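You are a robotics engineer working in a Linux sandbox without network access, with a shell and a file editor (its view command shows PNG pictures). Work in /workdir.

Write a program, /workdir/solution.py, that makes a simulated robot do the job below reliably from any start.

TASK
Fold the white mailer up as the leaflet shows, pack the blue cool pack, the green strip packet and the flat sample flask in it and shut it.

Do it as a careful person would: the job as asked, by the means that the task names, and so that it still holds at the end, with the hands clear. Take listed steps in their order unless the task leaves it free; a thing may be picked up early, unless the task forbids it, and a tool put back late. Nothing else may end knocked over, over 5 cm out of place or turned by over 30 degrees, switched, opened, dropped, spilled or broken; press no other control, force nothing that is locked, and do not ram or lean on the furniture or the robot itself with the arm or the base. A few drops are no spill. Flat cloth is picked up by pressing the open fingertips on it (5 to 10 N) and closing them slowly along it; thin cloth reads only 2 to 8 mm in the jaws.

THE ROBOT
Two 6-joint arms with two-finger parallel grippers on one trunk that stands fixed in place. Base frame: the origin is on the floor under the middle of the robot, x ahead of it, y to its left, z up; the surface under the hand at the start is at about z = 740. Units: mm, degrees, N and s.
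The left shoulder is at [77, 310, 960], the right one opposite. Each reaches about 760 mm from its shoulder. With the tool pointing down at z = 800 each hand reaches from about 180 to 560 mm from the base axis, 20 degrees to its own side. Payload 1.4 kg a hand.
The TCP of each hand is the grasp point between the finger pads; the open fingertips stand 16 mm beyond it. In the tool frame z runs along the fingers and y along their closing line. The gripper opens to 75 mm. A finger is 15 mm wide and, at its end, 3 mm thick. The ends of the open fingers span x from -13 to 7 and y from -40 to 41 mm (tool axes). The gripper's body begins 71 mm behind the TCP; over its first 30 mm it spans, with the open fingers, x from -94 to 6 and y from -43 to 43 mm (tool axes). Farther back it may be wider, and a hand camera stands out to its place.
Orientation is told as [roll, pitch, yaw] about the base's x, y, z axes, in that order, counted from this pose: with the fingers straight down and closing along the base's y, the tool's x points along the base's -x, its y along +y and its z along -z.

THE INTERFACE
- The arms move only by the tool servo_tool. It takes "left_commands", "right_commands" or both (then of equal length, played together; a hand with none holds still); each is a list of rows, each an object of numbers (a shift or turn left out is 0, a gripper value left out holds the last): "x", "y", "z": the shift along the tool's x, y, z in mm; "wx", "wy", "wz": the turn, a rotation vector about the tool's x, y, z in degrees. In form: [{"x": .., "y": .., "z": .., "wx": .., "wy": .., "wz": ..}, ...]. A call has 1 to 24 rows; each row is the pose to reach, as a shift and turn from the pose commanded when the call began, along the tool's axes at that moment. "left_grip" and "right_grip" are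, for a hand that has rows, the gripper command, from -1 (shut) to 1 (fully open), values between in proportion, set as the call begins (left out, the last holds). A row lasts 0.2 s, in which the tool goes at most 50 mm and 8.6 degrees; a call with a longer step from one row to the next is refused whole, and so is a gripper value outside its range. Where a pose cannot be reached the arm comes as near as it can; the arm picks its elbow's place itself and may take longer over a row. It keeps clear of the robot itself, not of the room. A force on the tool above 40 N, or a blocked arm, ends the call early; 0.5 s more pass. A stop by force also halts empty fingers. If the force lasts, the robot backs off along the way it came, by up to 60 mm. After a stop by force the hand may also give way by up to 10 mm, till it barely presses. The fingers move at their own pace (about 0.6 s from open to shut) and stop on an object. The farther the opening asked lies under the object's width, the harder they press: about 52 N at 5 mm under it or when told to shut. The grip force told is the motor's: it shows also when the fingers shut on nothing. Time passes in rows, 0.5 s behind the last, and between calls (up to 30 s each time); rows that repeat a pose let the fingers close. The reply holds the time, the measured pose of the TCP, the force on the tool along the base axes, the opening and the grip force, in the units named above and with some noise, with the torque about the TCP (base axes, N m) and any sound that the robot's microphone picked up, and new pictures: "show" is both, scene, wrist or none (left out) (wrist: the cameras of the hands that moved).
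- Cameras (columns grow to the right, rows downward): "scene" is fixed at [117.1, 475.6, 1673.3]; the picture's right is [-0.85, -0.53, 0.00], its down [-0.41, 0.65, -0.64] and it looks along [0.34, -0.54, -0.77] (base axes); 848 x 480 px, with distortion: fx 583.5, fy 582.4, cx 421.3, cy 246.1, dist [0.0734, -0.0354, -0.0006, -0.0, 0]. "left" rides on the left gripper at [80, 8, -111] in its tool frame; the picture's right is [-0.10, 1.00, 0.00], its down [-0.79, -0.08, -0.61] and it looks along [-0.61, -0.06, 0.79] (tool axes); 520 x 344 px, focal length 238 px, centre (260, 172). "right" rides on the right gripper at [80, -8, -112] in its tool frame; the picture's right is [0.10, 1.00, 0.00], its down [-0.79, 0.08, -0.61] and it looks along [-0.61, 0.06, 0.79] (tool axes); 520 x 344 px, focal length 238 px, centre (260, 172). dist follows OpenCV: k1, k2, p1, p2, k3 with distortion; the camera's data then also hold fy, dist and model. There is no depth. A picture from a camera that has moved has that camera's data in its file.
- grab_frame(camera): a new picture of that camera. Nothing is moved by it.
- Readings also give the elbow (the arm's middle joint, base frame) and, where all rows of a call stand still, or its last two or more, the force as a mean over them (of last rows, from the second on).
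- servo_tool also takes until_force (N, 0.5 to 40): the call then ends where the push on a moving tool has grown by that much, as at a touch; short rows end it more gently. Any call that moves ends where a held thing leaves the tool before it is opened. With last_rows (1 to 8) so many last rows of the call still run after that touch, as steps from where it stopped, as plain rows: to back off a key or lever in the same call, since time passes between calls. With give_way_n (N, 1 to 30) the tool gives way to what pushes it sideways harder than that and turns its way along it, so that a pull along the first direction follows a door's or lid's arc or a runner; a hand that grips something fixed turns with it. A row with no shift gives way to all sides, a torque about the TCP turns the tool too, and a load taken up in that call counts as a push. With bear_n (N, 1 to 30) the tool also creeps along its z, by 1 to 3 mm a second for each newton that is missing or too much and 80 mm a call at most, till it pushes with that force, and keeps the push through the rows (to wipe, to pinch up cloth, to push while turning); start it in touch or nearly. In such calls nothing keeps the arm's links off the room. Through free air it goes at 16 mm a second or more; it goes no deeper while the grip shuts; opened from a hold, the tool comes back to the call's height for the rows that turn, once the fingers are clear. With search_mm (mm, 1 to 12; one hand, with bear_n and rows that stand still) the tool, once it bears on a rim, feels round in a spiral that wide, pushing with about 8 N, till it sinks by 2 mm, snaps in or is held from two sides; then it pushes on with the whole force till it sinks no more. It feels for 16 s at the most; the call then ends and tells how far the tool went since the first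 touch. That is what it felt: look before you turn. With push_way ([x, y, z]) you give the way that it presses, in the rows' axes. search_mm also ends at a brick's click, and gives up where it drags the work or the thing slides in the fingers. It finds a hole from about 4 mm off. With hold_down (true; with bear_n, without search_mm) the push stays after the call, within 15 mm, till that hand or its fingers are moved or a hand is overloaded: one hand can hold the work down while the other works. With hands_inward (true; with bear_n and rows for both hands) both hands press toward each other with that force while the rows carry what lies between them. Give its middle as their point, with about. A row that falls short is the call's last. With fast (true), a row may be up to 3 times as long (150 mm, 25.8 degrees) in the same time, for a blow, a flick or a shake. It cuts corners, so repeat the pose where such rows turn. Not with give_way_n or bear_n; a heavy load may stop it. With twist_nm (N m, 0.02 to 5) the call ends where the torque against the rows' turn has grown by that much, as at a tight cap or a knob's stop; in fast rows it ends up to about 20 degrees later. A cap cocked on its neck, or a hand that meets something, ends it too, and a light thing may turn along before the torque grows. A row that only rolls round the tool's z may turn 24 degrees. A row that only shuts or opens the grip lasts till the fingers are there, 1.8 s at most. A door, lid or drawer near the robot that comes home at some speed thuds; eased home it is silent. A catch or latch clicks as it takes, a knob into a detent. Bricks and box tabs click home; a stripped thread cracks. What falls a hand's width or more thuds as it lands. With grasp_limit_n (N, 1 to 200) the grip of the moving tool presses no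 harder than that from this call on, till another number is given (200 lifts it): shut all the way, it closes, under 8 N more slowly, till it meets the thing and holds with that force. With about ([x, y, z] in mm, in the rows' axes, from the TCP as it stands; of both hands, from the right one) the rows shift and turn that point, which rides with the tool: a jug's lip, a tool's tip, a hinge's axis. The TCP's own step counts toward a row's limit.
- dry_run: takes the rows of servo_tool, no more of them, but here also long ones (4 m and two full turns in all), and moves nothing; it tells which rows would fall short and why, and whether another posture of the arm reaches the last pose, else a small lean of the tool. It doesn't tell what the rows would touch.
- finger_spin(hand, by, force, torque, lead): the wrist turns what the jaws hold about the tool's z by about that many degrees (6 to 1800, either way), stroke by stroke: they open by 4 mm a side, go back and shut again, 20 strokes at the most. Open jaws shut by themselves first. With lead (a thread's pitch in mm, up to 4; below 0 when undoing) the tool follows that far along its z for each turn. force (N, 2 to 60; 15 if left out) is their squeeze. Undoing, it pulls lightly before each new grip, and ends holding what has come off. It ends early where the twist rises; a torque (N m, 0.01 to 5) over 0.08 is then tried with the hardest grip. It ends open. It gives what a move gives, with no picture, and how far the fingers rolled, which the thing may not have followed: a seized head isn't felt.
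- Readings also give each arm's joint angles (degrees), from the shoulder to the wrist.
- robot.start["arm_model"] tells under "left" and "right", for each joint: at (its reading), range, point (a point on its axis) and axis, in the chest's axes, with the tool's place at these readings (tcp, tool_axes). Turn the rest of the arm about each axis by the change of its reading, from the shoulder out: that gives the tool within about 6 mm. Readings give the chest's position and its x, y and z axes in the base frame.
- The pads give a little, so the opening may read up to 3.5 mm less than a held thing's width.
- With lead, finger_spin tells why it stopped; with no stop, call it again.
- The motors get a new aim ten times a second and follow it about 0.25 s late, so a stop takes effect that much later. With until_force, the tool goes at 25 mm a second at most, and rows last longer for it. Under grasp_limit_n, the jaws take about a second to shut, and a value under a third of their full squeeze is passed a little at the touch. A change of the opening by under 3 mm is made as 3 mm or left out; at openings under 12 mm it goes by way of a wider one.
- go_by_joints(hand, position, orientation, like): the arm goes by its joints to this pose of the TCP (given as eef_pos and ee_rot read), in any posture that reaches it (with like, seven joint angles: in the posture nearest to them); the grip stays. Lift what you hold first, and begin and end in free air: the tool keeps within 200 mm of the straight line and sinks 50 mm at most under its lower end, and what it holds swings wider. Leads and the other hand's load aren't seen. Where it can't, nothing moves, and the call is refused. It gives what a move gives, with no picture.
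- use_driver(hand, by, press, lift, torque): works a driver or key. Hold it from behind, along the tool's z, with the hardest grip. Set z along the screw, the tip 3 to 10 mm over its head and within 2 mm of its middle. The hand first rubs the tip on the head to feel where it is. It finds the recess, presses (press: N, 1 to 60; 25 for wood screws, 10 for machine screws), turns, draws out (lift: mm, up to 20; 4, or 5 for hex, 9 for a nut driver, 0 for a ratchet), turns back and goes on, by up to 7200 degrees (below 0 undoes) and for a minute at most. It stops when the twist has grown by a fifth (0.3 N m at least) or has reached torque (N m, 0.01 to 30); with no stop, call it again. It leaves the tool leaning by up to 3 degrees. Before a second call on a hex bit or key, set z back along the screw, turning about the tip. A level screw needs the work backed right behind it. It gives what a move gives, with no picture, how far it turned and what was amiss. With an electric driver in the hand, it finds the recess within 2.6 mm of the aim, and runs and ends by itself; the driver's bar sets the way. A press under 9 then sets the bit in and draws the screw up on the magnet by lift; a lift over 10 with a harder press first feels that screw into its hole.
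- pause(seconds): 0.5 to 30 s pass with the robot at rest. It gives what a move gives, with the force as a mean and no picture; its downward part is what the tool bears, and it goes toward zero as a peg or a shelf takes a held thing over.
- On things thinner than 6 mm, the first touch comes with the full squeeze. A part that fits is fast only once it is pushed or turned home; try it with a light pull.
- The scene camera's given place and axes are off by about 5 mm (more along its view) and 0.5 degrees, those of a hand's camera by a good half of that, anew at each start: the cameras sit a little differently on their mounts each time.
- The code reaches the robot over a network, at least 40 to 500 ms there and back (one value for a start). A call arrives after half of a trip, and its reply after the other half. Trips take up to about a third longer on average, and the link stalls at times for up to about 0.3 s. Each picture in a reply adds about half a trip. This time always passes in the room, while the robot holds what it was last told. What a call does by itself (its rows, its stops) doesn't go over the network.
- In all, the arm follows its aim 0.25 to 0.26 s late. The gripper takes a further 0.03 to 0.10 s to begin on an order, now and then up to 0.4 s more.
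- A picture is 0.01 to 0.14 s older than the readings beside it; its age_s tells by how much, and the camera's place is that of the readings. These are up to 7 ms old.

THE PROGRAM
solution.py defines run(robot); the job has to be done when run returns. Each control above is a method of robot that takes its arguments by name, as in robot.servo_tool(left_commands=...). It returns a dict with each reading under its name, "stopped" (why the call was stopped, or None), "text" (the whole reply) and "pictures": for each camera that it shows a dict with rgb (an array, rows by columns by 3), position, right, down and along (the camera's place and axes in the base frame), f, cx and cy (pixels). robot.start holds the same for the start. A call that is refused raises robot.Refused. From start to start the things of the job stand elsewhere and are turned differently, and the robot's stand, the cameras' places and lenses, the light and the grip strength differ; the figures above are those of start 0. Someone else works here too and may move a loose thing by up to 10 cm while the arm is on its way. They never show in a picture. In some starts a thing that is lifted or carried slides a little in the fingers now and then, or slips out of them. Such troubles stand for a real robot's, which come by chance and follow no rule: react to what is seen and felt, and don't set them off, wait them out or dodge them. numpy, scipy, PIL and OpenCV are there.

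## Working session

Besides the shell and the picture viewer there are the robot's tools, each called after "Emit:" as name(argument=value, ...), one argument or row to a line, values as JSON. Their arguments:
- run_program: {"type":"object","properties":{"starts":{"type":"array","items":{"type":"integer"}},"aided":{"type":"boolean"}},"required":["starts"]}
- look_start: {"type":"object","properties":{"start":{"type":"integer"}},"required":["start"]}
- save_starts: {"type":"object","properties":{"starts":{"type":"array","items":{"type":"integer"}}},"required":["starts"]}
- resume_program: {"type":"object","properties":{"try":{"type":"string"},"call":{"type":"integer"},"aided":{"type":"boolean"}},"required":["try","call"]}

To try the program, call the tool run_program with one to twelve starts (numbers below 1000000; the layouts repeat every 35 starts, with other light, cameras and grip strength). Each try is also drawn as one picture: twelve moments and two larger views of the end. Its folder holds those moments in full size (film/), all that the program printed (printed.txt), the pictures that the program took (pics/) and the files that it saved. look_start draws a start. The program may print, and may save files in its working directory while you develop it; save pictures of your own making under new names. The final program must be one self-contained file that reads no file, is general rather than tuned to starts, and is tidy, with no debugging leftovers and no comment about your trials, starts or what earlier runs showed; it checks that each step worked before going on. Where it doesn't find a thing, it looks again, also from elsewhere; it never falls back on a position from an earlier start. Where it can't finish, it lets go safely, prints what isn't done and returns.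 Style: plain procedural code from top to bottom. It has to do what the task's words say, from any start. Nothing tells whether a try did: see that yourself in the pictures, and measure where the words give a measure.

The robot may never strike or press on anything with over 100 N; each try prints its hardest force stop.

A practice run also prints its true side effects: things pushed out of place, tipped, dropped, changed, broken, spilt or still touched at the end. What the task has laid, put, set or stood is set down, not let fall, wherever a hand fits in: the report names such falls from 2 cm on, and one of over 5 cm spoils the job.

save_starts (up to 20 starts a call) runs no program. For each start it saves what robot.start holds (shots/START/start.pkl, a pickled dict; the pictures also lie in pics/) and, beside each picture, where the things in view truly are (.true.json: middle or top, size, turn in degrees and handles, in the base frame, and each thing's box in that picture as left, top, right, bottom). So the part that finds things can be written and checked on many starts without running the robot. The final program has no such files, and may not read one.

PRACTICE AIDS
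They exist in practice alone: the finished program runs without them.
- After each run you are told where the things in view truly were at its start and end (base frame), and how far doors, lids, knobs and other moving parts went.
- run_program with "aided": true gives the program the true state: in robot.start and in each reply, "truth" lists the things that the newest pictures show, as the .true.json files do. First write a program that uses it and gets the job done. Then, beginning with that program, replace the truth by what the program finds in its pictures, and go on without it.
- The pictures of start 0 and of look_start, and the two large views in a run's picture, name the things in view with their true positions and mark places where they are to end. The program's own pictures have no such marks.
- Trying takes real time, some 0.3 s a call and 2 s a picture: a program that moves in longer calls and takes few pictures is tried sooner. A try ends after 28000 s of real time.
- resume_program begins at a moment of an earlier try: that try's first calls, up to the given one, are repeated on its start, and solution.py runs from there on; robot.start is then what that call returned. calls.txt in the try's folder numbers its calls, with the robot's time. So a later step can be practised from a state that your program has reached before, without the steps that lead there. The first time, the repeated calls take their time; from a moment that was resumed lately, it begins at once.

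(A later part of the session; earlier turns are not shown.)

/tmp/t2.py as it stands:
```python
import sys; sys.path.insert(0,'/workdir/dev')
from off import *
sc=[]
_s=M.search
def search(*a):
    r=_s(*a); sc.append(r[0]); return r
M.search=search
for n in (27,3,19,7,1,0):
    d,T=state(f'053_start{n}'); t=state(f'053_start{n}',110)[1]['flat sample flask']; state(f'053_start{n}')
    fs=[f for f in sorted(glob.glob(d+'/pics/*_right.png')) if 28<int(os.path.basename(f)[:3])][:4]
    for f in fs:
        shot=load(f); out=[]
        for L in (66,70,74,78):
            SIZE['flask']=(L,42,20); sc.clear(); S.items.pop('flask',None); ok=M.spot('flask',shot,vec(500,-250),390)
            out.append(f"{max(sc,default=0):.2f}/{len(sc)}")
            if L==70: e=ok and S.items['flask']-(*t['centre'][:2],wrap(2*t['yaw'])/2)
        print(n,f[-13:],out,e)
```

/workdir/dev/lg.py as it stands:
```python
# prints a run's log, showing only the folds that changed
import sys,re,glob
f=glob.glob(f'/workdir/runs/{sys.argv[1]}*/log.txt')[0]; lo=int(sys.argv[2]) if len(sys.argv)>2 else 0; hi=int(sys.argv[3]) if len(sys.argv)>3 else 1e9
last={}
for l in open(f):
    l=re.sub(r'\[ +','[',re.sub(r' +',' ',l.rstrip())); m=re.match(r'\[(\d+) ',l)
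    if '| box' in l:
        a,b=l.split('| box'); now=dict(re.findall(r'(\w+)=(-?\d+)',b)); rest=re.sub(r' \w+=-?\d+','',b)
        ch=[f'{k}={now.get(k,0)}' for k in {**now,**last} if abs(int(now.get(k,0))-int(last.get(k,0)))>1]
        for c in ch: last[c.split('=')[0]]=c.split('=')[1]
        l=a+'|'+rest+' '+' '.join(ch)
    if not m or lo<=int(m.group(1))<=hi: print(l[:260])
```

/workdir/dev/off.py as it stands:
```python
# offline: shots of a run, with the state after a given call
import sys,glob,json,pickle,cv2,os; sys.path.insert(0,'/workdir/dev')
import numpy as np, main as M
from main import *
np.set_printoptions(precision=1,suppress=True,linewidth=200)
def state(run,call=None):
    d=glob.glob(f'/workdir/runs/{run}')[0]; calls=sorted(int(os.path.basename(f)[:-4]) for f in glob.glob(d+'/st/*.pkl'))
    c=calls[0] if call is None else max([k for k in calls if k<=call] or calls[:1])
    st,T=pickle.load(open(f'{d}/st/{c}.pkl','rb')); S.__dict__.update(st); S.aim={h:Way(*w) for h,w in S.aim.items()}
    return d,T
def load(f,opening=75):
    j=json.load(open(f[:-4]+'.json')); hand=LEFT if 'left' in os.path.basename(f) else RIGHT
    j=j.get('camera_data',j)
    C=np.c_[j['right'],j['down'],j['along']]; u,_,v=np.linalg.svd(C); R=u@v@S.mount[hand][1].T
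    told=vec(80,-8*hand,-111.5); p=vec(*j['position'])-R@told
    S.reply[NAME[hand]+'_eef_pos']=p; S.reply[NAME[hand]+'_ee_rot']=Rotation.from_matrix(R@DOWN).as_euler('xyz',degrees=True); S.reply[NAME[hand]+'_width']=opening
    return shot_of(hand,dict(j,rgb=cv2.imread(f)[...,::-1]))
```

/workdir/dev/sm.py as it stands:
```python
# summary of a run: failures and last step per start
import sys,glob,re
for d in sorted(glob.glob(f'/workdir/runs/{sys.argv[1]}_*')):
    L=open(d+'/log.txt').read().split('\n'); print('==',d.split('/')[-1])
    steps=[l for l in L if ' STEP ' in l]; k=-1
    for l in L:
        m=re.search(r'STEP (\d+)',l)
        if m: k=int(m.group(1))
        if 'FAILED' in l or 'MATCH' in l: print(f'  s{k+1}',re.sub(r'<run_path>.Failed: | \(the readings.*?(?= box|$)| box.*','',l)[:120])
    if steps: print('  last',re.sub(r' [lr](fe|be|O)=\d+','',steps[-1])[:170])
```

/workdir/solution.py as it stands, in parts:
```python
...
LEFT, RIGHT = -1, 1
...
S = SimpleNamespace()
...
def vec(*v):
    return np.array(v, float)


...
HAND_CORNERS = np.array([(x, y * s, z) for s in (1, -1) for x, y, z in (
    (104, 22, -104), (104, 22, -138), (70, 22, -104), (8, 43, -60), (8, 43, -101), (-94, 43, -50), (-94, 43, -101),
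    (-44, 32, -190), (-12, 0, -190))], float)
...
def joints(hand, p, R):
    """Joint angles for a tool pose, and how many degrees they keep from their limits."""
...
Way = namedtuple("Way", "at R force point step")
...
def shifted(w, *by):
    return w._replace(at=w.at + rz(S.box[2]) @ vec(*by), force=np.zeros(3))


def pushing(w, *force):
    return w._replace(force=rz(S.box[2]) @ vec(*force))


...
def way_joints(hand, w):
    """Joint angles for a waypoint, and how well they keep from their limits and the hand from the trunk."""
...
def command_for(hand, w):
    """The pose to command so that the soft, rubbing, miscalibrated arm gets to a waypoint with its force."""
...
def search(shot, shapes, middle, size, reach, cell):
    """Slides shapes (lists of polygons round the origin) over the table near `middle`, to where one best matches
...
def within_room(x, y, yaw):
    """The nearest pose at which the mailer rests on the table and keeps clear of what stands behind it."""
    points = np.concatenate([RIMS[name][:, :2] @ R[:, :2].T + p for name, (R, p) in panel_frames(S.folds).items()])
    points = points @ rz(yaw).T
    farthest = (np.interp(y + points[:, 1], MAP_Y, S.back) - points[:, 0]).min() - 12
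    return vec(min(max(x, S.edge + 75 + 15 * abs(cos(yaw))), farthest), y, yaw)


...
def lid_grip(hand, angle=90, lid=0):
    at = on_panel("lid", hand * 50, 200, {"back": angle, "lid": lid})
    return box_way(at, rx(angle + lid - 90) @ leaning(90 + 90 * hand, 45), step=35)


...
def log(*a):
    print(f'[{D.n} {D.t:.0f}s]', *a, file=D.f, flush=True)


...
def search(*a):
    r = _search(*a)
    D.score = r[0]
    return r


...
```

```bash
cd /workdir/dev; python sm.py 065
```

```text
== 065_start35
  s20 [359 538s] MATCH 16 [384.7  -1.4 -66.8   0.8] 0.85
  s22 [427 660s] FAILED the flap did not go in
  s22 [454 720s] FAILED the flap did not go in
  s22 [481 782s] FAILED the flap did not go in
  last [489 792s] STEP 22 tuck the flap in GAVE UP real 2351s box 527 -15 -85 F=91 B=90 Lid=45 Tk=55 lT=86 lI=93 lW=96 rT=85 rI=94 rW=94
== 065_start37
  s17 [326 430s] MATCH 16 [389.1  -4.7 -64.1  -0.2] 0.85
  s18 [329 434s] MATCH 16 [389.5  -1.5 -65.7   1.3] 0.85
  s20 [352 473s] MATCH 16 [386.9  -4.7 -66.8   1.5] 0.80
  last [429 603s] STEP 23 press the lid shut ok real 1876s box 425 5 -90 F=89 B=91 Lid=92 Tk=88 lT=85 lI=95 lW=94 rT=85 rI=94 rW=94
== 065_start38
  s9 [165 228s] FAILED out of reach
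  s9 [183 246s] FAILED out of reach
  s9 [194 258s] FAILED the jaws missed the card
  last [202 266s] STEP 9 crease the back wall GAVE UP real 676s box 306 -50 -48 F=80 B=53 Lid=64 lfe=-8 rfe=-7
== 065_start42
  s19 [356 666s] FAILED stopped in row 11 (right hand): the held thing left the tool; the commanded pose is now the measured o
  s20 [381 710s] MATCH 16 [380.3  -4.9 -66.8   1.2] 0.83
  last [458 881s] STEP 23 press the lid shut ok real 2546s box 398 7 -91 F=89 B=91 Lid=91 Tk=88 lT=92 lI=87 lW=93 rT=85 rI=94 rW=93
== 065_start49
  s9 [148 205s] FAILED out of reach
  s9 [157 214s] MATCH 1 [329.4   9.1 -39.5  88.3  96.7   1.7] 0.44
  s9 [157 214s] MATCH 16 [453.7 -90.6 -40.4  99.6  73.7  -3.4] 0.75
  s9 [159 217s] MATCH 16 [350.7  17.9 -37.7  78.7  75.7   1.2] 0.95
  s9 [168 229s] FAILED out of reach
  s9 [177 237s] MATCH 16 [403.2 -34.3 -34.8 101.   78.1  -5.6] 0.84
  s9 [179 243s] FAILED the jaws missed the card
  last [187 251s] STEP 9 crease the back wall GAVE UP real 645s box 342 -50 -23 F=84 B=68 Tk=4 lfe=-8 rfe=-6
== 065_start50
  s9 [156 254s] FAILED out of reach
  s9 [174 277s] FAILED out of reach
  s17 [357 552s] MATCH 16 [391.    4.8 -61.5  -1. ] 0.84
  s19 [387 611s] FAILED the flask is not in the
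  s19 [414 644s] FAILED the flask was not seen
  s19 [441 678s] FAILED the flask was not seen
  last [449 690s] STEP 19 pack the flask GAVE UP real 1952s box 391 2 -65 F=89 B=90 lT=85 lI=94 rT=85 rI=94
== 065_start55
  s20 [373 599s] MATCH 16 [376.8  -7.2 294.1   1.8] 0.85
  s22 [441 726s] FAILED the flap did not go in
  s22 [468 790s] FAILED the flap did not go in
  s22 [495 855s] FAILED the flap did not go in
  last [503 866s] STEP 22 tuck the flap in GAVE UP real 2561s box 513 -29 -81 F=91 B=90 Lid=44 Tk=58 lT=84 lI=96 lW=96 rT=86 rI=94 rW=96
== 065_start60
  s9 [156 219s] FAILED out of reach
  s17 [330 434s] MATCH 16 [388.7   1.1 -62.8   2. ] 0.83
  s17 [338 452s] MATCH 16 [381.8  -1.5 -66.4   1.8] 0.83
  s18 [341 456s] MATCH 16 [381.5  -4.5 -65.8   1.3] 0.83
  s19 [358 487s] FAILED stopped in row 6 (right hand): the held thing left the tool; the commanded pose is now the measured on
  s20 [386 529s] MATCH 16 [378.7  -3.5 -67.2   1.5] 0.81
  last [463 660s] STEP 23 press the lid shut ok real 2028s box 415 3 -92 F=89 B=91 Lid=92 Tk=88 lT=90 lI=90 lW=95 rT=85 rI=94 rW=94
== 065_start61
  s9 [175 286s] FAILED out of reach
  s9 [193 309s] FAILED out of reach
  s9 [211 332s] FAILED out of reach
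  last [219 341s] STEP 9 crease the back wall GAVE UP real 843s box 378 30 -48 F=85 B=82 Lid=3 lfe=-7 rfe=-7
== 065_start62
  s9 [154 225s] FAILED out of reach
  s17 [335 467s] MATCH 16 [390.4  -3.6 -63.   -0.8] 0.85
  s18 [338 470s] MATCH 16 [392.   -5.4 -62.6  -1.2] 0.85
  s20 [361 511s] MATCH 16 [385.   -7.1 -66.9   1.4] 0.82
  last [438 648s] STEP 23 press the lid shut ok real 2008s box 410 -4 -92 F=89 B=91 Lid=92 Tk=88 lT=84 lI=95 lW=95 rT=85 rI=95 rW=95
== 065_start64
  s5 [68 101s] FAILED stopped in row 6 (right hand): the force on the tool passed its limit at 40 N
  last [449 736s] STEP 23 press the lid shut ok real 2209s box 428 10 -89 F=89 B=91 Lid=92 Tk=88 lT=90 lI=90 lW=94 rT=85 rI=95 rW=95
== 065_start68
  s9 [162 238s] FAILED out of reach
  s9 [180 258s] FAILED out of reach
  s9 [198 278s] FAILED out of reach
  last [206 286s] STEP 9 crease the back wall GAVE UP real 735s box 366 16 -47 F=83 B=82 Lid=3 lfe=-8 rfe=-8
```

```bash
cd /workdir/dev; python lg.py 065_start68 150 182 | cut -c1-220; grep -n "out of reach" -r ../runs/065_start68/calls.txt | head -3; tail -c 1500 ../runs/065_start68/calls.txt
```

```text
[150 224s] L aim[-50 54 147] tip[-51 58 148] f[1 -1 -1] w75 | 383 -4 -33 B=74 Lid=10 Tk=2
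[151 226s] L aim[-50 54 147] tip[-51 60 150] f[1 -1 -1] w2 | 383 -4 -33 B=87 Lid=6 Tk=0
[152 226s] L aim[-50 46 147] tip[-52 53 149] f[1 -1 -6] w2 | 383 -4 -33 B=90
[153 230s] R aim[47 -137 234] tip[47 -137 234] f[0 0 0] w0 | 383 -4 -33 
[154 230s] STEP 8 raise the back wall ok real 561s box 383 -4 -33 F=83 B=90 Lid=6 lfe=-11 rfe=-8
[155 232s] L aim[-50 54 147] tip[-48 49 149] f[0 1 -1] w2 | 413 -20 -56 B=79 Lid=10
[156 232s] L aim[-50 54 147] tip[-49 50 148] f[0 1 -3] w2 | 413 -20 -56 
[157 234s] R aim[102 -109 234] tip[101 -111 234] f[0 0 0] w75 | 413 -20 -56 
[158 234s] FIT R 0.95 160 dbox [-11 -20 0] err [11 0 1] dtcp [0 0 0] front=80/83.0 back=79/78.1 lid=9/10.3
[159 235s] L aim[-59 49 147] tip[-60 51 148] f[0 -2 -10] w2 | 413 -20 -56 B=87 Lid=7
[160 236s] L aim[-59 2 138] tip[-61 -2 138] f[1 -1 -11] w2 | 413 -20 -56 B=116 Lid=-5
[161 237s] L aim[-59 -45 108] tip[-59 -46 109] f[0 0 -10] w2 | 416 -22 -56 B=136 Lid=-3
[162 238s] L aim[-59 -68 81] tip[-58 -64 92] f[1 0 -12] w2 | 417 -22 -55 left hand out of reach, approached as far as the arm can: row 2 (row 2: the arm would meet the robot's body; short by 8.0 mm and 3.0 degrees) B=140
[162 238s] FAILED <run_path>.Failed: out of reach box 417 -22 -55 F=83 B=140 Lid=6 lfe=-11 lbe=-6 rfe=-8
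[164 240s] L aim[-58 -64 92] tip[-76 -66 59] f[2 1 5] w36 | 415 -13 -57 Lid=18 lbe=-10
[165 241s] L aim[-122 -115 128] tip[-106 -82 65] f[-28 -18 29] w36 | 395 7 -58 tilt14 left hand out of reach, approached as far as the arm can: row 1 (row 1: the arm would meet the robot's body; short by 12.0 mm and 0.0 
[166 243s] L aim[-150 70 237] tip[-156 71 230] f[1 0 2] w35 | 363 5 -48 B=77 Lid=5 lbe=0
[167 244s] R aim[91 -91 235] tip[94 -90 234] f[0 0 0] w75 | 363 5 -48 
[168 245s] R aim[91 -91 235] tip[94 -90 234] f[0 0 0] w75 | 363 5 -48 
[169 246s] R aim[85 -98 234] tip[88 -97 231] f[-1 0 1] w75 | 363 5 -48 
[170 247s] L aim[-150 70 237] tip[-151 71 232] f[0 0 1] w75 | 363 5 -48 
[171 247s] FIT L 0.95 195 dbox [-52 27 7] err [9 2 1] dtcp [0 0 0] front=84/83.0 back=77/76.9 lid=4/5.1
[172 250s] L aim[-50 80 145] tip[-49 78 145] f[0 0 0] w60 | 363 5 -48 lfe=-8
[173 251s] L aim[-50 80 145] tip[-47 79 146] f[-1 0 1] w2 | 359 2 -48 Lid=3
[174 252s] L aim[-50 54 147] tip[-48 50 148] f[0 1 0] w2 | 414 -9 -56 B=83 Lid=6
[175 253s] L aim[-50 54 147] tip[-46 51 148] f[-1 0 -3] w2 | 416 -9 -56 
[176 253s] FIT R 0.95 166 dbox [-7 -7 0] err [11 3 1] dtcp [0 0 0] front=84/83.0 back=84/83.2 lid=6/6.7
[177 255s] L aim[-52 49 147] tip[-49 48 147] f[-1 -2 -9] w2 | 416 -10 -56 B=90 Lid=4
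[178 256s] L aim[-52 2 138] tip[-50 -5 136] f[-1 -1 -9] w2 | 416 -12 -57 B=118 Lid=-8
[179 257s] L aim[-52 -45 108] tip[-47 -47 107] f[-2 -1 -8] w2 | 421 -14 -56 B=137 Lid=-4 lbe=-2
[180 258s] L aim[-52 -68 81] tip[-47 -66 89] f[-1 -1 -11] w2 | 421 -14 -56 left hand out of reach, approached as far as the arm can: row 2 (row 2: the arm would meet the robot's body; short by 6.0 mm and 2.0 degrees) B=1
[180 258s] FAILED <run_path>.Failed: out of reach box 421 -14 -56 F=83 B=141 Lid=6 lfe=-8 lbe=-7 rfe=-8
[182 260s] L aim[-47 -66 89] tip[-67 -66 57] f[2 1 4] w36 | 419 -3 -58 Lid=18 lbe=-11
rame
142 211.3 s servo_tool
143 212.9 s servo_tool
144 214.4 s servo_tool
145 215.6 s servo_tool
146 216.9 s servo_tool
147 218.4 s servo_tool
148 220.4 s servo_tool
149 222.5 s servo_tool
150 224.2 s servo_tool
151 225.5 s servo_tool
152 226.3 s servo_tool
153 229.8 s servo_tool
154 230.0 s grab_frame
155 231.6 s servo_tool
156 232.4 s servo_tool
157 233.5 s servo_tool
158 233.7 s grab_frame
159 235.0 s servo_tool
160 236.1 s servo_tool
161 237.1 s servo_tool
162 238.2 s servo_tool
163 238.4 s grab_frame
164 239.7 s servo_tool
165 240.7 s servo_tool
166 242.6 s servo_tool
167 243.9 s servo_tool
168 244.9 s servo_tool
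169 246.2 s servo_tool
170 247.3 s servo_tool
171 247.4 s grab_frame
172 249.7 s servo_tool
173 251.0 s servo_tool
174 252.1 s servo_tool
175 252.9 s servo_tool
176 253.1 s grab_frame
177 254.6 s servo_tool
178 255.7 s servo_tool
179 256.7 s servo_tool
180 258.0 s servo_tool
181 258.2 s grab_frame
182 259.5 s servo_tool
183 260.4 s servo_tool
184 262.3 s servo_tool
185 263.5 s servo_tool
186 264.6 s servo_tool
187 265.9 s servo_tool
188 267.0 s servo_tool
189 267.1 s grab_frame
190 269.5 s servo_tool
191 270.8 s servo_tool
192 271.9 s servo_tool
193 272.8 s servo_tool
194 272.9 s grab_frame
195 274.3 s servo_tool
196 275.6 s servo_tool
197 276.8 s servo_tool
198 277.9 s servo_tool
199 278.0 s grab_frame
200 279.4 s servo_tool
201 280.5 s servo_tool
202 282.4 s servo_tool
203 283.7 s servo_tool
204 284.8 s servo_tool
205 286.0 s servo_tool
206 286.2 s grab_frame
```

```bash
cd /workdir/dev; grep -h "would meet\|out of reach" ../runs/065_start*/log.txt | cut -c1-250 | grep -v FAILED | awk '{print}' | head -20; ls; cat dry.py | head -70
```

```text
[165 228s] L aim[-54 -68  81] tip[-51 -56 107] f[  3   0 -16] w2 | box 382 -10 -58 F=85 B=96 Lid=53 Tk=-2 lfe=-9 rfe=-7 rO=2 left hand out of reach, approached as far as the arm can: row 2 (row 2: the arm would meet the robot's body; short by 9.0 mm 
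[168 230s] L aim[-115 -110  141] tip[-90 -82  74] f[-34 -25  36] w36 | box 366 13 -61 tilt2 F=73 B=114 Lid=45 lfe=-9 rfe=-7 rO=2 left hand out of reach, approached as far as the arm can: row 1 (row 1: the arm would meet the robot's body; short by 19.
[183 246s] L aim[-54 -68  81] tip[-66 -51  83] f[  3  -2 -12] w2 | box 300 -54 -53 tilt24 F=77 B=40 Lid=122 lfe=-9 rfe=-7 left hand out of reach, approached as far as the arm can: row 1 (row 1: the arm would meet the robot's body; short by 4.0 mm and
[186 248s] L aim[-127  -99  128] tip[-74 -56  67] f[-46 -28  46] w36 | box 298 -56 -53 tilt9 F=78 B=47 Lid=109 lfe=-6 rfe=-7 left hand out of reach, approached as far as the arm can: row 1 (row 1: the arm would meet the robot's body; short by 49.0 mm
[148 205s] L aim[-54 -68  81] tip[-54 -64  89] f[  1   0 -11] w2 | box 420 -4 -54 F=84 B=140 Lid=7 lfe=-8 lbe=-5 rfe=-6 left hand out of reach, approached as far as the arm can: row 2 (row 2: the arm would meet the robot's body; short by 4.0 mm and 2
[151 207s] L aim[-119 -116  124] tip[-72 -69  57] f[-44 -27  40] w36 | box 418 6 -57 tilt2 F=84 B=141 Lid=18 lfe=-8 lbe=-10 rfe=-6 left hand out of reach, approached as far as the arm can: row 1 (row 1: the arm would meet the robot's body; short by 4
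[168 229s] L aim[-53 -68  81] tip[-56 -66  87] f[  2   1 -12] w2 | box 408 -6 -55 F=84 B=140 Lid=6 lfe=-8 lbe=-6 rfe=-6 left hand out of reach, approached as far as the arm can: row 2 (row 2: the arm would meet the robot's body; short by 7.0 mm and 3
[171 231s] L aim[-120 -117  124] tip[-114  -93   70] f[-20 -14  24] w35 | box 379 24 -57 tilt21 F=84 B=138 Lid=6 lfe=-8 lbe=-6 rfe=-6 left hand out of reach, approached as far as the arm can: row 2 (row 2: the arm would meet the robot's body; short b
[156 254s] L aim[-57 -68  81] tip[-57 -65  86] f[  0   0 -11] w2 | box 431 -16 -56 F=84 B=140 Lid=8 lfe=-8 lbe=-5 rfe=-6 left hand out of reach, approached as far as the arm can: row 2 (row 2: the arm would meet the robot's body; short by 3.0 mm and 
[159 257s] L aim[-121 -116  122] tip[-112  -92   66] f[-21 -15  24] w35 | box 401 12 -57 tilt20 F=84 B=140 Lid=7 lfe=-8 lbe=-9 rfe=-6 left hand out of reach, approached as far as the arm can: row 2 (row 2: the arm would meet the robot's body; short b
[174 277s] L aim[-54 -68  81] tip[-59 -67  85] f[  3   1 -12] w2 | box 426 -14 -57 F=84 B=140 Lid=6 lfe=-6 lbe=-6 rfe=-6 left hand out of reach, approached as far as the arm can: row 2 (row 2: the arm would meet the robot's body; short by 6.0 mm and 
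[177 280s] L aim[-123 -118  122] tip[-113  -94   63] f[-23 -16  27] w35 | box 394 13 -57 tilt15 F=84 B=141 Lid=8 lfe=-6 lbe=-11 rfe=-6 left hand out of reach, approached as far as the arm can: row 1 (row 1: the arm would meet the robot's body; short 
[156 219s] L aim[-51 -68  81] tip[-50 -65  85] f[  0  -1 -10] w2 | box 424 -22 -57 F=84 B=140 Lid=7 lfe=-8 lbe=-6 rfe=-5 left hand out of reach, approached as far as the arm can: row 2 (row 2: the arm would meet the robot's body; short by 5.0 mm and 
[159 221s] L aim[-115 -116  122] tip[-99 -86  65] f[-26 -17  27] w35 | box 399 2 -58 tilt18 F=84 B=140 Lid=8 lfe=-8 lbe=-9 rfe=-5 left hand out of reach, approached as far as the arm can: row 1 (row 1: the arm would meet the robot's body; short by 11
[175 286s] L aim[-54 -68  81] tip[-54 -63  87] f[  0  -1 -11] w2 | box 429 -15 -55 F=85 B=140 Lid=8 lfe=-9 lbe=-5 rfe=-7 left hand out of reach, approached as far as the arm can: row 2 (row 2: the arm would meet the robot's body; short by 3.0 mm and 
[178 289s] L aim[-118 -115  122] tip[-101  -87   65] f[-25 -17  26] w35 | box 405 9 -56 tilt18 F=85 B=140 Lid=8 lfe=-9 lbe=-10 rfe=-7 left hand out of reach, approached as far as the arm can: row 1 (row 1: the arm would meet the robot's body; short b
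[193 309s] L aim[-50 -68  81] tip[-51 -63  85] f[  0  -1 -10] w2 | box 434 -6 -56 F=85 B=140 Lid=7 lfe=-7 lbe=-6 rfe=-7 left hand out of reach, approached as far as the arm can: row 2 (row 2: the arm would meet the robot's body; short by 4.0 mm and 2
[196 312s] L aim[-115 -114  121] tip[-111  -91   67] f[-19 -14  22] w35 | box 392 27 -56 tilt10 F=85 B=139 Lid=10 lfe=-7 lbe=-9 rfe=-7 left hand out of reach, approached as far as the arm can: row 2 (row 2: the arm would meet the robot's body; short 
[211 332s] L aim[-50 -68  81] tip[-50 -65  85] f[  0   0 -11] w2 | box 431 -6 -56 F=85 B=140 Lid=7 lfe=-7 lbe=-6 rfe=-7 left hand out of reach, approached as far as the arm can: row 2 (row 2: the arm would meet the robot's body; short by 3.0 mm and 1
[214 335s] L aim[-114 -117  121] tip[-107  -94   66] f[-21 -15  24] w35 | box 399 27 -57 tilt19 F=85 B=140 Lid=8 lfe=-7 lbe=-10 rfe=-7 left hand out of reach, approached as far as the arm can: row 2 (row 2: the arm would meet the robot's body; short 
__pycache__
blank.py
build.py
calib.py
cam.py
common.py
dry.py
e1.py
e2.py
e3.py
ed.py
ex.py
fit.py
ft.py
g15.py
geo.py
harness.py
harness_old.py
lg.py
lib.py
main.py
main_054.py
main_058.py
main_059b.py
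main_064.py
main_old.py
maps.py
mo.py
mont.py
off.py
old
q1.py
q2.py
q3.py
r.py
r2.py
r3.py
sm.py
sr.py
srch.py
t1.py
t2.py
t3.py
t4.py
t5.py
t6.py
t7.py
tr.py
xa.py
xb.py
z.png
z2.png
# runs the steps against a fake robot that follows commands exactly: slips in the code, joint limits, clearances.  dry.py START EDGE BACK [v] [first step]
import sys,os,pickle,json,numpy as np
N,EDGE,BACK=map(int,sys.argv[1:4]); V=len(sys.argv)>4
os.makedirs(f'/tmp/dry_start{N}',exist_ok=True); os.chdir(f'/tmp/dry_start{N}'); sys.path.insert(0,'/workdir'); sys.path.insert(0,'/workdir/dev')
import solution as M, geo
from scipy.spatial.transform import Rotation as Ro
from scipy.spatial import cKDTree
T={}
for c in ('scene','left','right'):
    j=json.load(open(f'/workdir/shots/{N}/pics/000_{c}.true.json'))
    for t in (j if isinstance(j,list) else j.get('things',j)): T.setdefault(t['name'],t)
AIM={}; LASTAIM={}
_cf=M.command_for
def command_for(h,w):
    r=_cf(h,w); AIM[h,tuple(r[0].round(2))]=w; return r
M.command_for=command_for
class Fake:
    Refused=RuntimeError
    def __init__(s):
        s.start=pickle.load(open(f'/workdir/shots/{N}/start.pkl','rb')); s.start.pop('truth',None); s.r=dict(s.start); s.r['text']=''; s.r['stopped']=None; s.t=0; s.cmd=None
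    def servo_tool(s,**k):
        rows=len(k.get('left_commands') or k['right_commands']); worst={}; gap=(999,); hits={}
        fr=sys._getframe(4); where=f'{fr.f_code.co_name}:{fr.f_lineno}'
        for i in range(rows):
            now={}
            for h,n in M.NAME.items():
                p,R=s.cmd[h]
                if n+'_commands' in k:
                    r=k[n+'_commands'][i]; p,R=p+R@[r['x'],r['y'],r['z']],R@M.turn([r['wx'],r['wy'],r['wz']])
                    q,m=M.way_joints(h,M.way(p,R,point=(0,0,0)))
                    if m<worst.get(n,(3,))[0]: worst[n]=(round(m),i+1,q.round().astype(int))
                now[h]=p,R; LASTAIM[h]=AIM.get((h,tuple(p.round(2))),LASTAIM.get(h,M.S.aim[h]))
            if not V and np.linalg.norm(now[1][0]-now[-1][0])>300: continue
            C={h:geo.handpts(h,LASTAIM[h],s.r[M.NAME[h]+'_width'])[0] for h in now}
            if np.linalg.norm(now[1][0]-now[-1][0])<420:
                Tr=cKDTree(np.concatenate([v[::3] for v in C[1].values()]))
                gap=min([gap]+[(round(Tr.query(v[::3],distance_upper_bound=60)[0].min().clip(0,999)),i+1,kk) for kk,v in C[-1].items()])
            if V and rows>3:
                for h,n in M.NAME.items():
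                    if n+'_commands' not in k or h in M.S.holds and 'let_go' not in where: continue
                    for part,P in C[h].items():
                        if part[0]!='f' and P[:,2].min()<765: hits.setdefault(f'{n[0]}:{part}/table',[]).append((round(P[:,2].min()-740),i+1))
                        B=(P[::2]-M.from_box((0,0,0)))@M.rz(M.S.box[2])
                        for name,(R,p) in M.panel_frames(M.S.folds).items():
                            if abs(R[2,2]-1)<2e-2 and abs(p[2])<8: continue
                            L=(B-p)@R; o=M.PANELS[name].outline; L=L[(np.abs(L[:,2]-1.3)<12)&(L[:,:2]>o.min(0)-10).all(1)&(L[:,:2]<o.max(0)+10).all(1)]
                            if len(L):
                                d=np.hypot(geo.polydist(L,o),np.maximum(0,np.abs(L[:,2]-1.3)-1.3)).min()
                                if d<9: hits.setdefault(f'{n[0]}:{part[0]}/{geo.nm(name)}',[]).append((round(d),i+1))
        s.cmd=now; s.r=dict(s.r)
        if worst or gap[0]<20 or hits: print(where,f'({rows})',worst or '',f'gap {gap}' if gap[0]<20 else '',*[f'{a}={min(b)[0]}@{b[0][1]}-{b[-1][1]}' for a,b in hits.items()])
        for h,n in M.NAME.items():
            if n+'_commands' in k:
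                w=M.S.aim[h]; p,R=M.chain(h,M.way_joints(h,w)[0]-M.joint_error(h))[:2]
                s.r[n+'_eef_pos']=p; s.r[n+'_ee_rot']=Ro.from_matrix(R@M.DOWN).as_euler('xyz',degrees=True)
                if n+'_grip' in k:
                    s.r[n+'_width']=(k[n+'_grip']+1)*37.5
                    if k[n+'_grip']==-1: s.r[n+'_width']={10:lambda:M.SIZE[fr.f_locals['name']][1],12:lambda:68}.get(k.get('grasp_limit_n'),lambda:4)()
        s.t+=rows*.2+.7; s.r['t']=s.t; s.r['text']='click'; s.r['stopped']=None; return s.r
    def grab_frame(s,camera): s.t+=.8; return {'pictures':s.start['pictures']}
    def pause(s,seconds): s.t+=seconds; return s.r
M.fit_mailer=lambda *a,**k: 200
def search_mailer(shot,reach,*a): return 1,(M.vec(*T['white mailer']['centre'][:2],T['white mailer']['yaw']) if reach==240 else M.S.box)
M.match_mailer=lambda shots,loose,starts:(starts[0],1); M.search_mailer=search_mailer; M.find_mount=lambda s: None
def spot(name,*a):
    t=T.get(M.TNAME[name],dict(centre=(329,-542),yaw=44,size=(2,1))); M.S.items.setdefault(name,M.vec(*t['centre'][:2],t['yaw']+90*(t['size'][1]>t['size'][0]))); return True
M.spot=spot
SEEN=set()
def in_box(n):
    r=n in SEEN; SEEN.add(n); return r and M.S.folds['lid']<65
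```

```bash
cd /workdir/dev; cat > q4.py <<'E'
import sys,pickle,numpy as np
sys.path.insert(0,'/workdir'); import solution as M
from solution import *
def load(run,n):
    d,T=pickle.load(open(f'/workdir/runs/{run}/st/{n}.pkl','rb')); S.__dict__.update(d); S.aim={h:Way(*w) for h,w in S.aim.items()}
def cmd(h,w):
    S.last_joints[h]=way_joints(h,w)[0]
    p,R=command_for(h,w); q,m=joints(h,p,R); c=HAND_CORNERS@R.T+p
    t=np.maximum(c[:,0]-160,np.abs(c[:,2]-821)-41)
    return q.round().astype(int),round(m),round(t.min()),t.argmin(),c[t.argmin()].round()
if __name__=='__main__':
  import glob,re
  for st in (35,37,38,42,49,50,55,60,61,62,64,68):
    L=open(f'/workdir/runs/065_start{st}/log.txt').read()
    n=int(re.search(r'\[(\d+) \d+s\] STEP 8',L).group(1)); load(f'065_start{st}',n)
    goal=within_room(435,0,-55)
    fit=re.search(r'STEP 8.*?FIT R \S+ \d+ dbox \[(.*?)\]',L,re.S).group(1)
    S.box=goal+vec(*map(int,fit.split()))
    aim=re.search(r'L aim\[ *(-?\d+) +-68 +81\].*',L)
    w=pushing(shifted(lid_grip(LEFT,149,-4),int(aim.group(1))+50,0,0),0,0,-9.7)
    print(st,goal.round(),S.box.round(),cmd(LEFT,w),re.findall(r'short by \S+',aim.group(0)),'edge',S.edge,'back',S.back[150])
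E
python q4.py
```

```text
35 [435.   0. -55.] [428. -11. -55.] (array([ 68,  33, 141, -39, 133, -32]), 34, 18, np.int64(16), array([133.,  18., 880.])) [] edge 295.0 back 790
37 [435.   0. -55.] [425. -10. -55.] (array([ 70,  34, 139, -40, 133, -33]), 36, 17, np.int64(16), array([130.,   9., 879.])) [] edge 200.0 back 685
38 [398.   0. -55.] [400.   2. -60.] (array([ 70,  30, 149, -43, 131, -34]), 26, 9, np.int64(15), array([169., -24., 835.])) ['short by 9.0'] edge 165.0 back 630
42 [435.   0. -55.] [426. -14. -55.] (array([ 70,  33, 141, -39, 133, -32]), 34, 17, np.int64(16), array([126.,  15., 879.])) [] edge 295.0 back 800
49 [435.   0. -55.] [426. -11. -55.] (array([ 68,  34, 141, -34, 132, -35]), 34, 11, np.int64(16), array([133.,  25., 873.])) ['short by 4.0'] edge 310.0 back 820
50 [435.   0. -55.] [426. -15. -55.] (array([ 70,  34, 139, -37, 133, -33]), 36, 14, np.int64(16), array([129.,  11., 876.])) ['short by 3.0'] edge 165.0 back 660
55 [435.   0. -55.] [428. -13. -55.] (array([ 68,  33, 141, -36, 131, -32]), 34, 15, np.int64(16), array([133.,  19., 877.])) [] edge 300.0 back 1025
60 [435.   0. -55.] [419. -13. -55.] (array([ 71,  33, 140, -37, 133, -31]), 35, 17, np.int64(16), array([121.,  10., 879.])) ['short by 5.0'] edge 170.0 back 665
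61 [435.   0. -55.] [424. -13. -54.] (array([ 70,  34, 138, -34, 135, -29]), 37, 13, np.int64(16), array([128.,   5., 875.])) ['short by 3.0'] edge 160.0 back 685
62 [435.   0. -55.] [424. -15. -55.] (array([ 72,  33, 140, -40, 133, -33]), 35, 19, np.int64(16), array([119.,   7., 881.])) ['short by 4.0'] edge 205.0 back 695
64 [435.   0. -55.] [424. -17. -55.] (array([ 70,  34, 139, -38, 132, -35]), 36, 17, np.int64(16), array([128.,  10., 879.])) [] edge 290.0 back 835
68 [435.   0. -55.] [424. -20. -55.] (array([ 70,  36, 137, -32, 133, -28]), 38, 7, np.int64(16), array([128.,   6., 869.])) ['short by 8.0'] edge 175.0 back 640
```

```bash
cd /workdir/dev; cat > q5.py <<'E'
from q4 import *
for st,n in ((68,154),(38,None),(62,None)):
    import re
    L=open(f'/workdir/runs/065_start{st}/log.txt').read()
    n=int(re.search(r'\[(\d+) \d+s\] STEP 8',L).group(1)); load(f'065_start{st}',n)
    for X,Y,yaw in ((435,0,-55),(435,0,-70),(435,0,-80),(435,0,-90),(450,-30,-70),(450,-30,-80),(450,-40,-90)):
        goal=within_room(X,Y,yaw); S.box=goal+(-11,-15,0)
        w=pushing(shifted(lid_grip(LEFT,149,-4),-8,0,0),0,0,-9.7)
        print(st,goal.round(),cmd(LEFT,w), cmd(LEFT,lid_grip(LEFT,92))[:2])
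E
python q5.py | sed 's/np.int64//; s/array//g'; python lg.py 065_start38 150 168 | cut -c1-170
```

```text
68 [435.   0. -55.] (([ 70,  36, 138, -33, 133, -28]), 37, 7, (16), ([128.,  10., 869.])) (([ 28,  15, 115,  11,  72, -17]), 60)
68 [435.   0. -70.] (([ 62,  33, 153, -51, 116, -43]), 22, 11, (16), ([137.,  85., 873.])) (([ 24,  22, 105,  21,  60, -32]), 58)
68 [435.   0. -80.] (([ 54,  32, 160, -59, 100, -52]), 15, 14, (16), ([153., 130., 876.])) (([ 23,  28,  95,  30,  54, -44]), 52)
68 [435.   0. -90.] (([ 44,  32, 162, -61,  83, -60]), 13, 16, (16), ([175., 171., 878.])) (([ 22,  36,  83,  43,  49, -56]), 45)
68 [450. -30. -70.] (([ 63,  36, 145, -46, 116, -43]), 30, 7, (16), ([152.,  56., 869.])) (([ 27,  28,  97,  21,  62, -30]), 60)
68 [450. -30. -80.] (([ 55,  34, 152, -53, 101, -51]), 23, 10, (16), ([167., 102., 872.])) (([ 26,  34,  87,  31,  56, -41]), 51)
68 [450. -40. -90.] (([ 48,  34, 154, -54,  86, -58]), 21, 30, (16), ([190., 133., 873.])) (([ 26,  42,  73,  44,  51, -52]), 33)
38 [398.   0. -55.] (([ 76,  32, 141, -31, 138, -25]), 34, -8, (10), ([152., 142., 811.])) (([ 31,   8, 124,   6,  75, -18]), 51)
38 [430.   0. -70.] (([ 63,  31, 154, -54, 117, -46]), 21, 15, (16), ([135.,  87., 877.])) (([ 24,  20, 107,  18,  61, -35]), 59)
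38 [435.   0. -80.] (([ 54,  31, 160, -61, 101, -55]), 15, 17, (16), ([155., 133., 879.])) (([ 23,  27,  96,  28,  55, -47]), 53)
38 [435.   0. -90.] (([ 43,  31, 163, -63,  84, -63]), 12, 19, (16), ([177., 173., 881.])) (([ 22,  35,  83,  40,  50, -59]), 46)
38 [440. -30. -70.] (([ 64,  34, 147, -49, 118, -45]), 28, 11, (16), ([145.,  58., 873.])) (([ 28,  25, 101,  18,  63, -33]), 61)
38 [450. -30. -80.] (([ 55,  33, 153, -55, 102, -54]), 22, 13, (16), ([169., 104., 875.])) (([ 25,  33,  88,  29,  56, -44]), 52)
38 [450. -40. -90.] (([ 47,  33, 154, -56,  87, -62]), 21, 32, (16), ([192., 136., 876.])) (([ 26,  41,  73,  41,  52, -55]), 34)
62 [435.   0. -55.] (([ 72,  33, 140, -40, 133, -33]), 35, 18, (15), ([178., -66., 846.])) (([ 30,  13, 118,   3,  72, -21]), 57)
62 [435.   0. -70.] (([ 65,  30, 155, -59, 116, -48]), 20, 9, (15), ([169.,  -2., 844.])) (([ 27,  20, 107,  13,  60, -37]), 58)
62 [435.   0. -80.] (([ 56,  30, 162, -66, 100, -56]), 13, 10, (15), ([170.,  38., 845.])) (([ 25,  26,  97,  23,  54, -48]), 52)
62 [435.   0. -90.] (([ 46,  29, 165, -68,  83, -65]), 10, 18, (15), ([178.,  74., 848.])) (([ 24,  33,  85,  36,  49, -61]), 47)
62 [450. -30. -70.] (([ 65,  33, 147, -53, 116, -48]), 28, 18, (16), ([143.,  55., 880.])) (([ 30,  25,  99,  14,  62, -34]), 60)
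62 [450. -30. -80.] (([ 58,  32, 154, -60, 101, -56]), 21, 19, (16), ([160., 100., 881.])) (([ 28,  31,  89,  24,  56, -45]), 54)
62 [450. -40. -90.] (([ 50,  32, 156, -61,  86, -63]), 19, 24, (16), ([184., 131., 882.])) (([ 28,  39,  75,  36,  51, -56]), 36)
[150 209s] R aim[25 -58 91] tip[27 -58 90] f[0 0 0] w40 | 378 -5 -27 tilt5 F=86
[151 211s] R aim[-5 -7 3] tip[-8 -9 3] f[0 1 -14] w0 | 378 -4 -27 B=6 Lid=4 rO=3
[152 213s] L aim[-52 134 148] tip[-52 136 149] f[0 -2 1] w75 | 378 -4 -27 B=42 Lid=12 Tk=2
[153 215s] L aim[-50 54 147] tip[-47 59 150] f[0 -1 0] w75 | 378 -4 -27 B=71 Lid=10 rbe=-2
[154 216s] L aim[-50 54 147] tip[-48 59 150] f[0 -1 -1] w2 | 378 -4 -27 B=83 Lid=8 Tk=0 rbe=0
[155 217s] L aim[-50 46 147] tip[-49 52 149] f[0 -1 -6] w2 | 378 -4 -27 B=85
[156 220s] R aim[48 -127 230] tip[50 -126 230] f[0 0 0] w0 | 378 -4 -27 
[157 220s] STEP 8 raise the back wall ok real 550s box 378 -4 -27 F=86 B=86 Lid=9 lfe=-9 rfe=-7 rO=2
[158 222s] L aim[-50 54 147] tip[-49 52 150] f[1 0 -1] w2 | 391 -7 -54 tilt1 B=79
[159 222s] L aim[-50 54 147] tip[-50 53 148] f[0 0 -3] w2 | 391 -6 -54 
[160 223s] R aim[101 -102 230] tip[102 -103 231] f[0 0 0] w75 | 391 -6 -54 
[161 223s] FIT R 0.92 86 dbox [2 2 -5] err [9 8 -6] dtcp [0 0 0] front=71/85.5 back=88/79.8 lid=4/8.9
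[162 224s] L aim[-54 49 147] tip[-55 42 145] f[0 -1 -10] w2 | 381 -7 -59 B=76 Lid=14
[163 226s] L aim[-54 2 138] tip[-54 3 142] f[1 -2 -11] w2 | 381 -7 -59 B=82 Lid=29
[164 226s] L aim[-54 -45 108] tip[-51 -36 121] f[1 -1 -12] w2 | 382 -10 -58 B=86 Lid=51
[165 228s] L aim[-54 -68 81] tip[-51 -56 107] f[3 0 -16] w2 | 382 -10 -58 left hand out of reach, approached as far as the arm can: row 2 (row 2: the arm would meet the r
[165 228s] FAILED <run_path>.Failed: out of reach box 382 -10 -58 F=85 B=96 Lid=53 Tk=-2 lfe=-9 rfe=-7 rO=2
[167 229s] L aim[-51 -56 107] tip[-65 -64 77] f[1 2 5] w35 | 383 -4 -59 B=106 Tk=0
[168 230s] L aim[-115 -110 141] tip[-90 -82 74] f[-34 -25 36] w36 | 366 13 -61 tilt2 left hand out of reach, approached as far as the arm can: row 1 (row 1: the arm would
```

```bash
cd /workdir/dev; for s in 35 37 38 42 49 50 55 60 61 62 64 68; do n=$(grep "STEP 8" ../runs/065_start$s/log.txt | sed 's/\[\([0-9]*\) .*/\1/'); echo "== $s"; python lg.py 065_start$s $((n+1)) $((n+8)) | grep -v "^\[[0-9]* [0-9]*s\] R aim\|FAILED" | sed 's/left hand out.*//; s/^\[[0-9]* [0-9]*s\] //; s/ w2 |/|/; s/dtcp.*\] //' | cut -c1-110 | sed -n '2,6p'; done; ls ../runs/065_start38/fits | tail -12
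```

```text
== 35
L aim[-50 54 147] tip[-53 52 144] f[0 0 -3]| 433 -5 -54 B=82 Lid=8
FIT R 0.97 135 dbox [-7 -11 0] err [-5 -6 -1] front=87/83.1 back=83/81.4 lid=7/7.6
L aim[-55 49 147] tip[-59 49 142] f[0 -2 -9]| 433 -5 -54 B=87 Lid=6
L aim[-55 2 138] tip[-60 -2 134] f[1 -1 -10]| 432 -5 -55 B=113 Lid=-2
L aim[-55 -45 108] tip[-57 -47 103] f[0 0 -9]| 437 -6 -55 B=136
== 37
L aim[-50 54 147] tip[-52 50 144] f[0 0 -3]| 435 -12 -56 Lid=8
FIT R 0.92 102 dbox [-10 -10 0] err [-10 2 1] front=85/83.9 back=82/80.4 lid=8/8.2
L aim[-52 49 147] tip[-55 48 143] f[0 -2 -9]| 435 -13 -56 B=86
L aim[-52 2 138] tip[-55 -3 134] f[1 -1 -10]| 435 -13 -56 B=111 Lid=0
L aim[-52 -45 108] tip[-54 -48 103] f[0 0 -9]| 441 -14 -56 B=136 Lid=-3
== 38
L aim[-50 54 147] tip[-50 53 148] f[0 0 -3]| 391 -6 -54 
FIT R 0.92 86 dbox [2 2 -5] err [9 8 -6] front=71/85.5 back=88/79.8 lid=4/8.9
L aim[-54 49 147] tip[-55 42 145] f[0 -1 -10]| 381 -7 -59 B=76 Lid=14
L aim[-54 2 138] tip[-54 3 142] f[1 -2 -11]| 381 -7 -59 B=82 Lid=29
L aim[-54 -45 108] tip[-51 -36 121] f[1 -1 -12]| 382 -10 -58 B=86 Lid=51
== 42
L aim[-50 54 147] tip[-51 49 145] f[0 1 -3]| 430 -14 -55 
FIT R 0.97 144 dbox [-9 -14 0] err [-4 0 0] front=87/80.1 back=83/81.7 lid=6/7.0
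L aim[-57 49 147] tip[-59 51 144] f[0 -2 -9]| 430 -14 -55 B=86
L aim[-57 2 138] tip[-59 -3 135] f[1 -1 -10]| 430 -14 -55 B=114 Lid=-4
L aim[-57 -45 108] tip[-59 -47 105] f[0 1 -9]| 432 -13 -56 B=136
== 49
L aim[-50 54 147] tip[-51 52 148] f[1 0 -3]| 414 -4 -54 
FIT R 0.97 136 dbox [-9 -11 0] err [12 -7 -1] front=89/84.2 back=81/79.9 lid=8/8.8
L aim[-54 49 147] tip[-58 52 146] f[1 -2 -10]| 414 -4 -54 B=84
L aim[-54 2 138] tip[-58 1 138] f[2 -1 -11]| 414 -4 -54 B=112 Lid=-2
L aim[-54 -45 108] tip[-55 -44 107] f[0 0 -9]| 419 -5 -55 B=136 Lid=-4
== 50
L aim[-50 54 147] tip[-50 48 145] f[0 1 -3]| 426 -15 -56 
FIT R 0.96 147 dbox [-9 -15 0] err [0 0 1] front=85/83.7 back=82/79.9 lid=8/9.1
L aim[-57 49 147] tip[-58 50 144] f[-1 -2 -9]| 426 -15 -56 B=84
L aim[-57 2 138] tip[-59 -3 135] f[1 -1 -10]| 426 -15 -56 B=112 Lid=0
L aim[-57 -45 108] tip[-58 -46 104] f[-1 0 -9]| 431 -16 -57 B=136 Lid=-2
== 55
L aim[-50 54 147] tip[-50 53 148] f[0 0 -3]| 426 -11 -54 
FIT R 0.97 157 dbox [-7 -13 0] err [2 -2 -1] front=89/85.2 back=82/81.6 lid=7/7.6
L aim[-56 49 147] tip[-57 51 147] f[0 -2 -10]| 426 -11 -54 B=88 Lid=6
L aim[-56 2 138] tip[-58 -2 137] f[1 -1 -10]| 425 -11 -55 B=114 Lid=-4
L aim[-56 -45 108] tip[-56 -49 107] f[0 1 -10]| 427 -12 -56 B=136
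== 60
L aim[-50 54 147] tip[-52 49 145] f[0 1 -3]| 418 -18 -57 
FIT R 0.95 110 dbox [-16 -13 0] err [1 5 2] front=86/84.5 back=80/78.3 lid=10/10.4
L aim[-51 49 147] tip[-54 50 144] f[0 -2 -9]| 418 -19 -57 B=86 Lid=8
L aim[-51 2 138] tip[-53 -3 135] f[1 -1 -10]| 418 -20 -57 B=113 Lid=-2
L aim[-51 -45 108] tip[-50 -48 103] f[-2 0 -8]| 424 -22 -57 B=136
== 61
L aim[-50 54 147] tip[-49 50 145] f[0 0 -3]| 425 -14 -55 
FIT R 0.97 174 dbox [-11 -13 1] err [-1 1 1] front=85/85.1 back=80/78.7 lid=9/9.9
L aim[-54 49 147] tip[-56 50 145] f[0 -2 -10]| 425 -14 -55 B=86 Lid=8
L aim[-54 2 138] tip[-56 -2 135] f[0 -1 -10]| 424 -15 -55 B=114 Lid=-3
L aim[-54 -45 108] tip[-54 -45 105] f[-1 0 -9]| 429 -15 -55 B=136
== 62
L aim[-50 54 147] tip[-51 48 145] f[0 1 -3]| 427 -27 -57 
FIT R 0.96 175 dbox [-11 -15 0] err [-2 12 2] front=85/83.0 back=82/80.2 lid=8/9.1
L aim[-55 49 147] tip[-57 48 145] f[0 -2 -10]| 427 -27 -57 B=87
L aim[-55 2 138] tip[-58 -3 137] f[1 -1 -11]| 427 -27 -57 B=112 Lid=0
L aim[-55 -45 108] tip[-55 -46 105] f[-1 0 -9]| 434 -28 -58 B=136 Lid=-2
== 64
L aim[-50 54 147] tip[-49 50 149] f[0 1 -4]| 436 -13 -55 
FIT R 0.96 165 dbox [-11 -17 0] err [-12 -4 0] front=86/80.0 back=82/81.0 lid=7/7.6
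L aim[-58 49 147] tip[-57 53 148] f[0 -3 -10]| 436 -13 -55 B=86
L aim[-58 2 138] tip[-57 -4 138] f[1 -1 -10]| 436 -13 -55 B=115 Lid=-4
L aim[-58 -45 108] tip[-56 -48 108] f[0 0 -9]| 439 -14 -56 B=136
== 68
L aim[-50 54 147] tip[-49 50 148] f[0 1 -3]| 413 -20 -56 
FIT R 0.95 160 dbox [-11 -20 0] err [11 0 1] front=80/83.0 back=79/78.1 lid=9/10.3
L aim[-59 49 147] tip[-60 51 148] f[0 -2 -10]| 413 -20 -56 B=87 Lid=7
L aim[-59 2 138] tip[-61 -2 138] f[1 -1 -11]| 413 -20 -56 B=116 Lid=-5
L aim[-59 -45 108] tip[-59 -46 109] f[0 0 -10]| 416 -22 -56 B=136 Lid=-3
099_023.pkl
099_024.pkl
119_025.pkl
119_026.pkl
132_027.pkl
140_028.pkl
144_029.pkl
144_030.pkl
161_031.pkl
174_032.pkl
179_033.pkl
192_034.pkl
```

```bash
cd /workdir/dev; cat t2.py; python t2.py 065_start38/fits/161
```

```text
from ft import *
ims=[]
for pat in sys.argv[1:]:
    for f in sorted(glob.glob(f'/workdir/runs/{pat}*.pkl')):
        d,shot=getfit(f)
        im=draw(shot); S.folds=dict(S.folds)
        n=fit_mailer(shot,d['loose'],**d['kw'])
        print(f[-30:],n,{k:round(S.folds[k]) for k in d['loose'] or {}},S.box,d['tbox'])
        ims.append(draw(shot,col=(0,255,0),im=im))
montage(ims,2)
s/065_start38/fits/161_031.pkl 86 {'front': 70, 'back': 88, 'lid': 4} [400.1   2.  -60.1] [391.  -6. -54.]
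```

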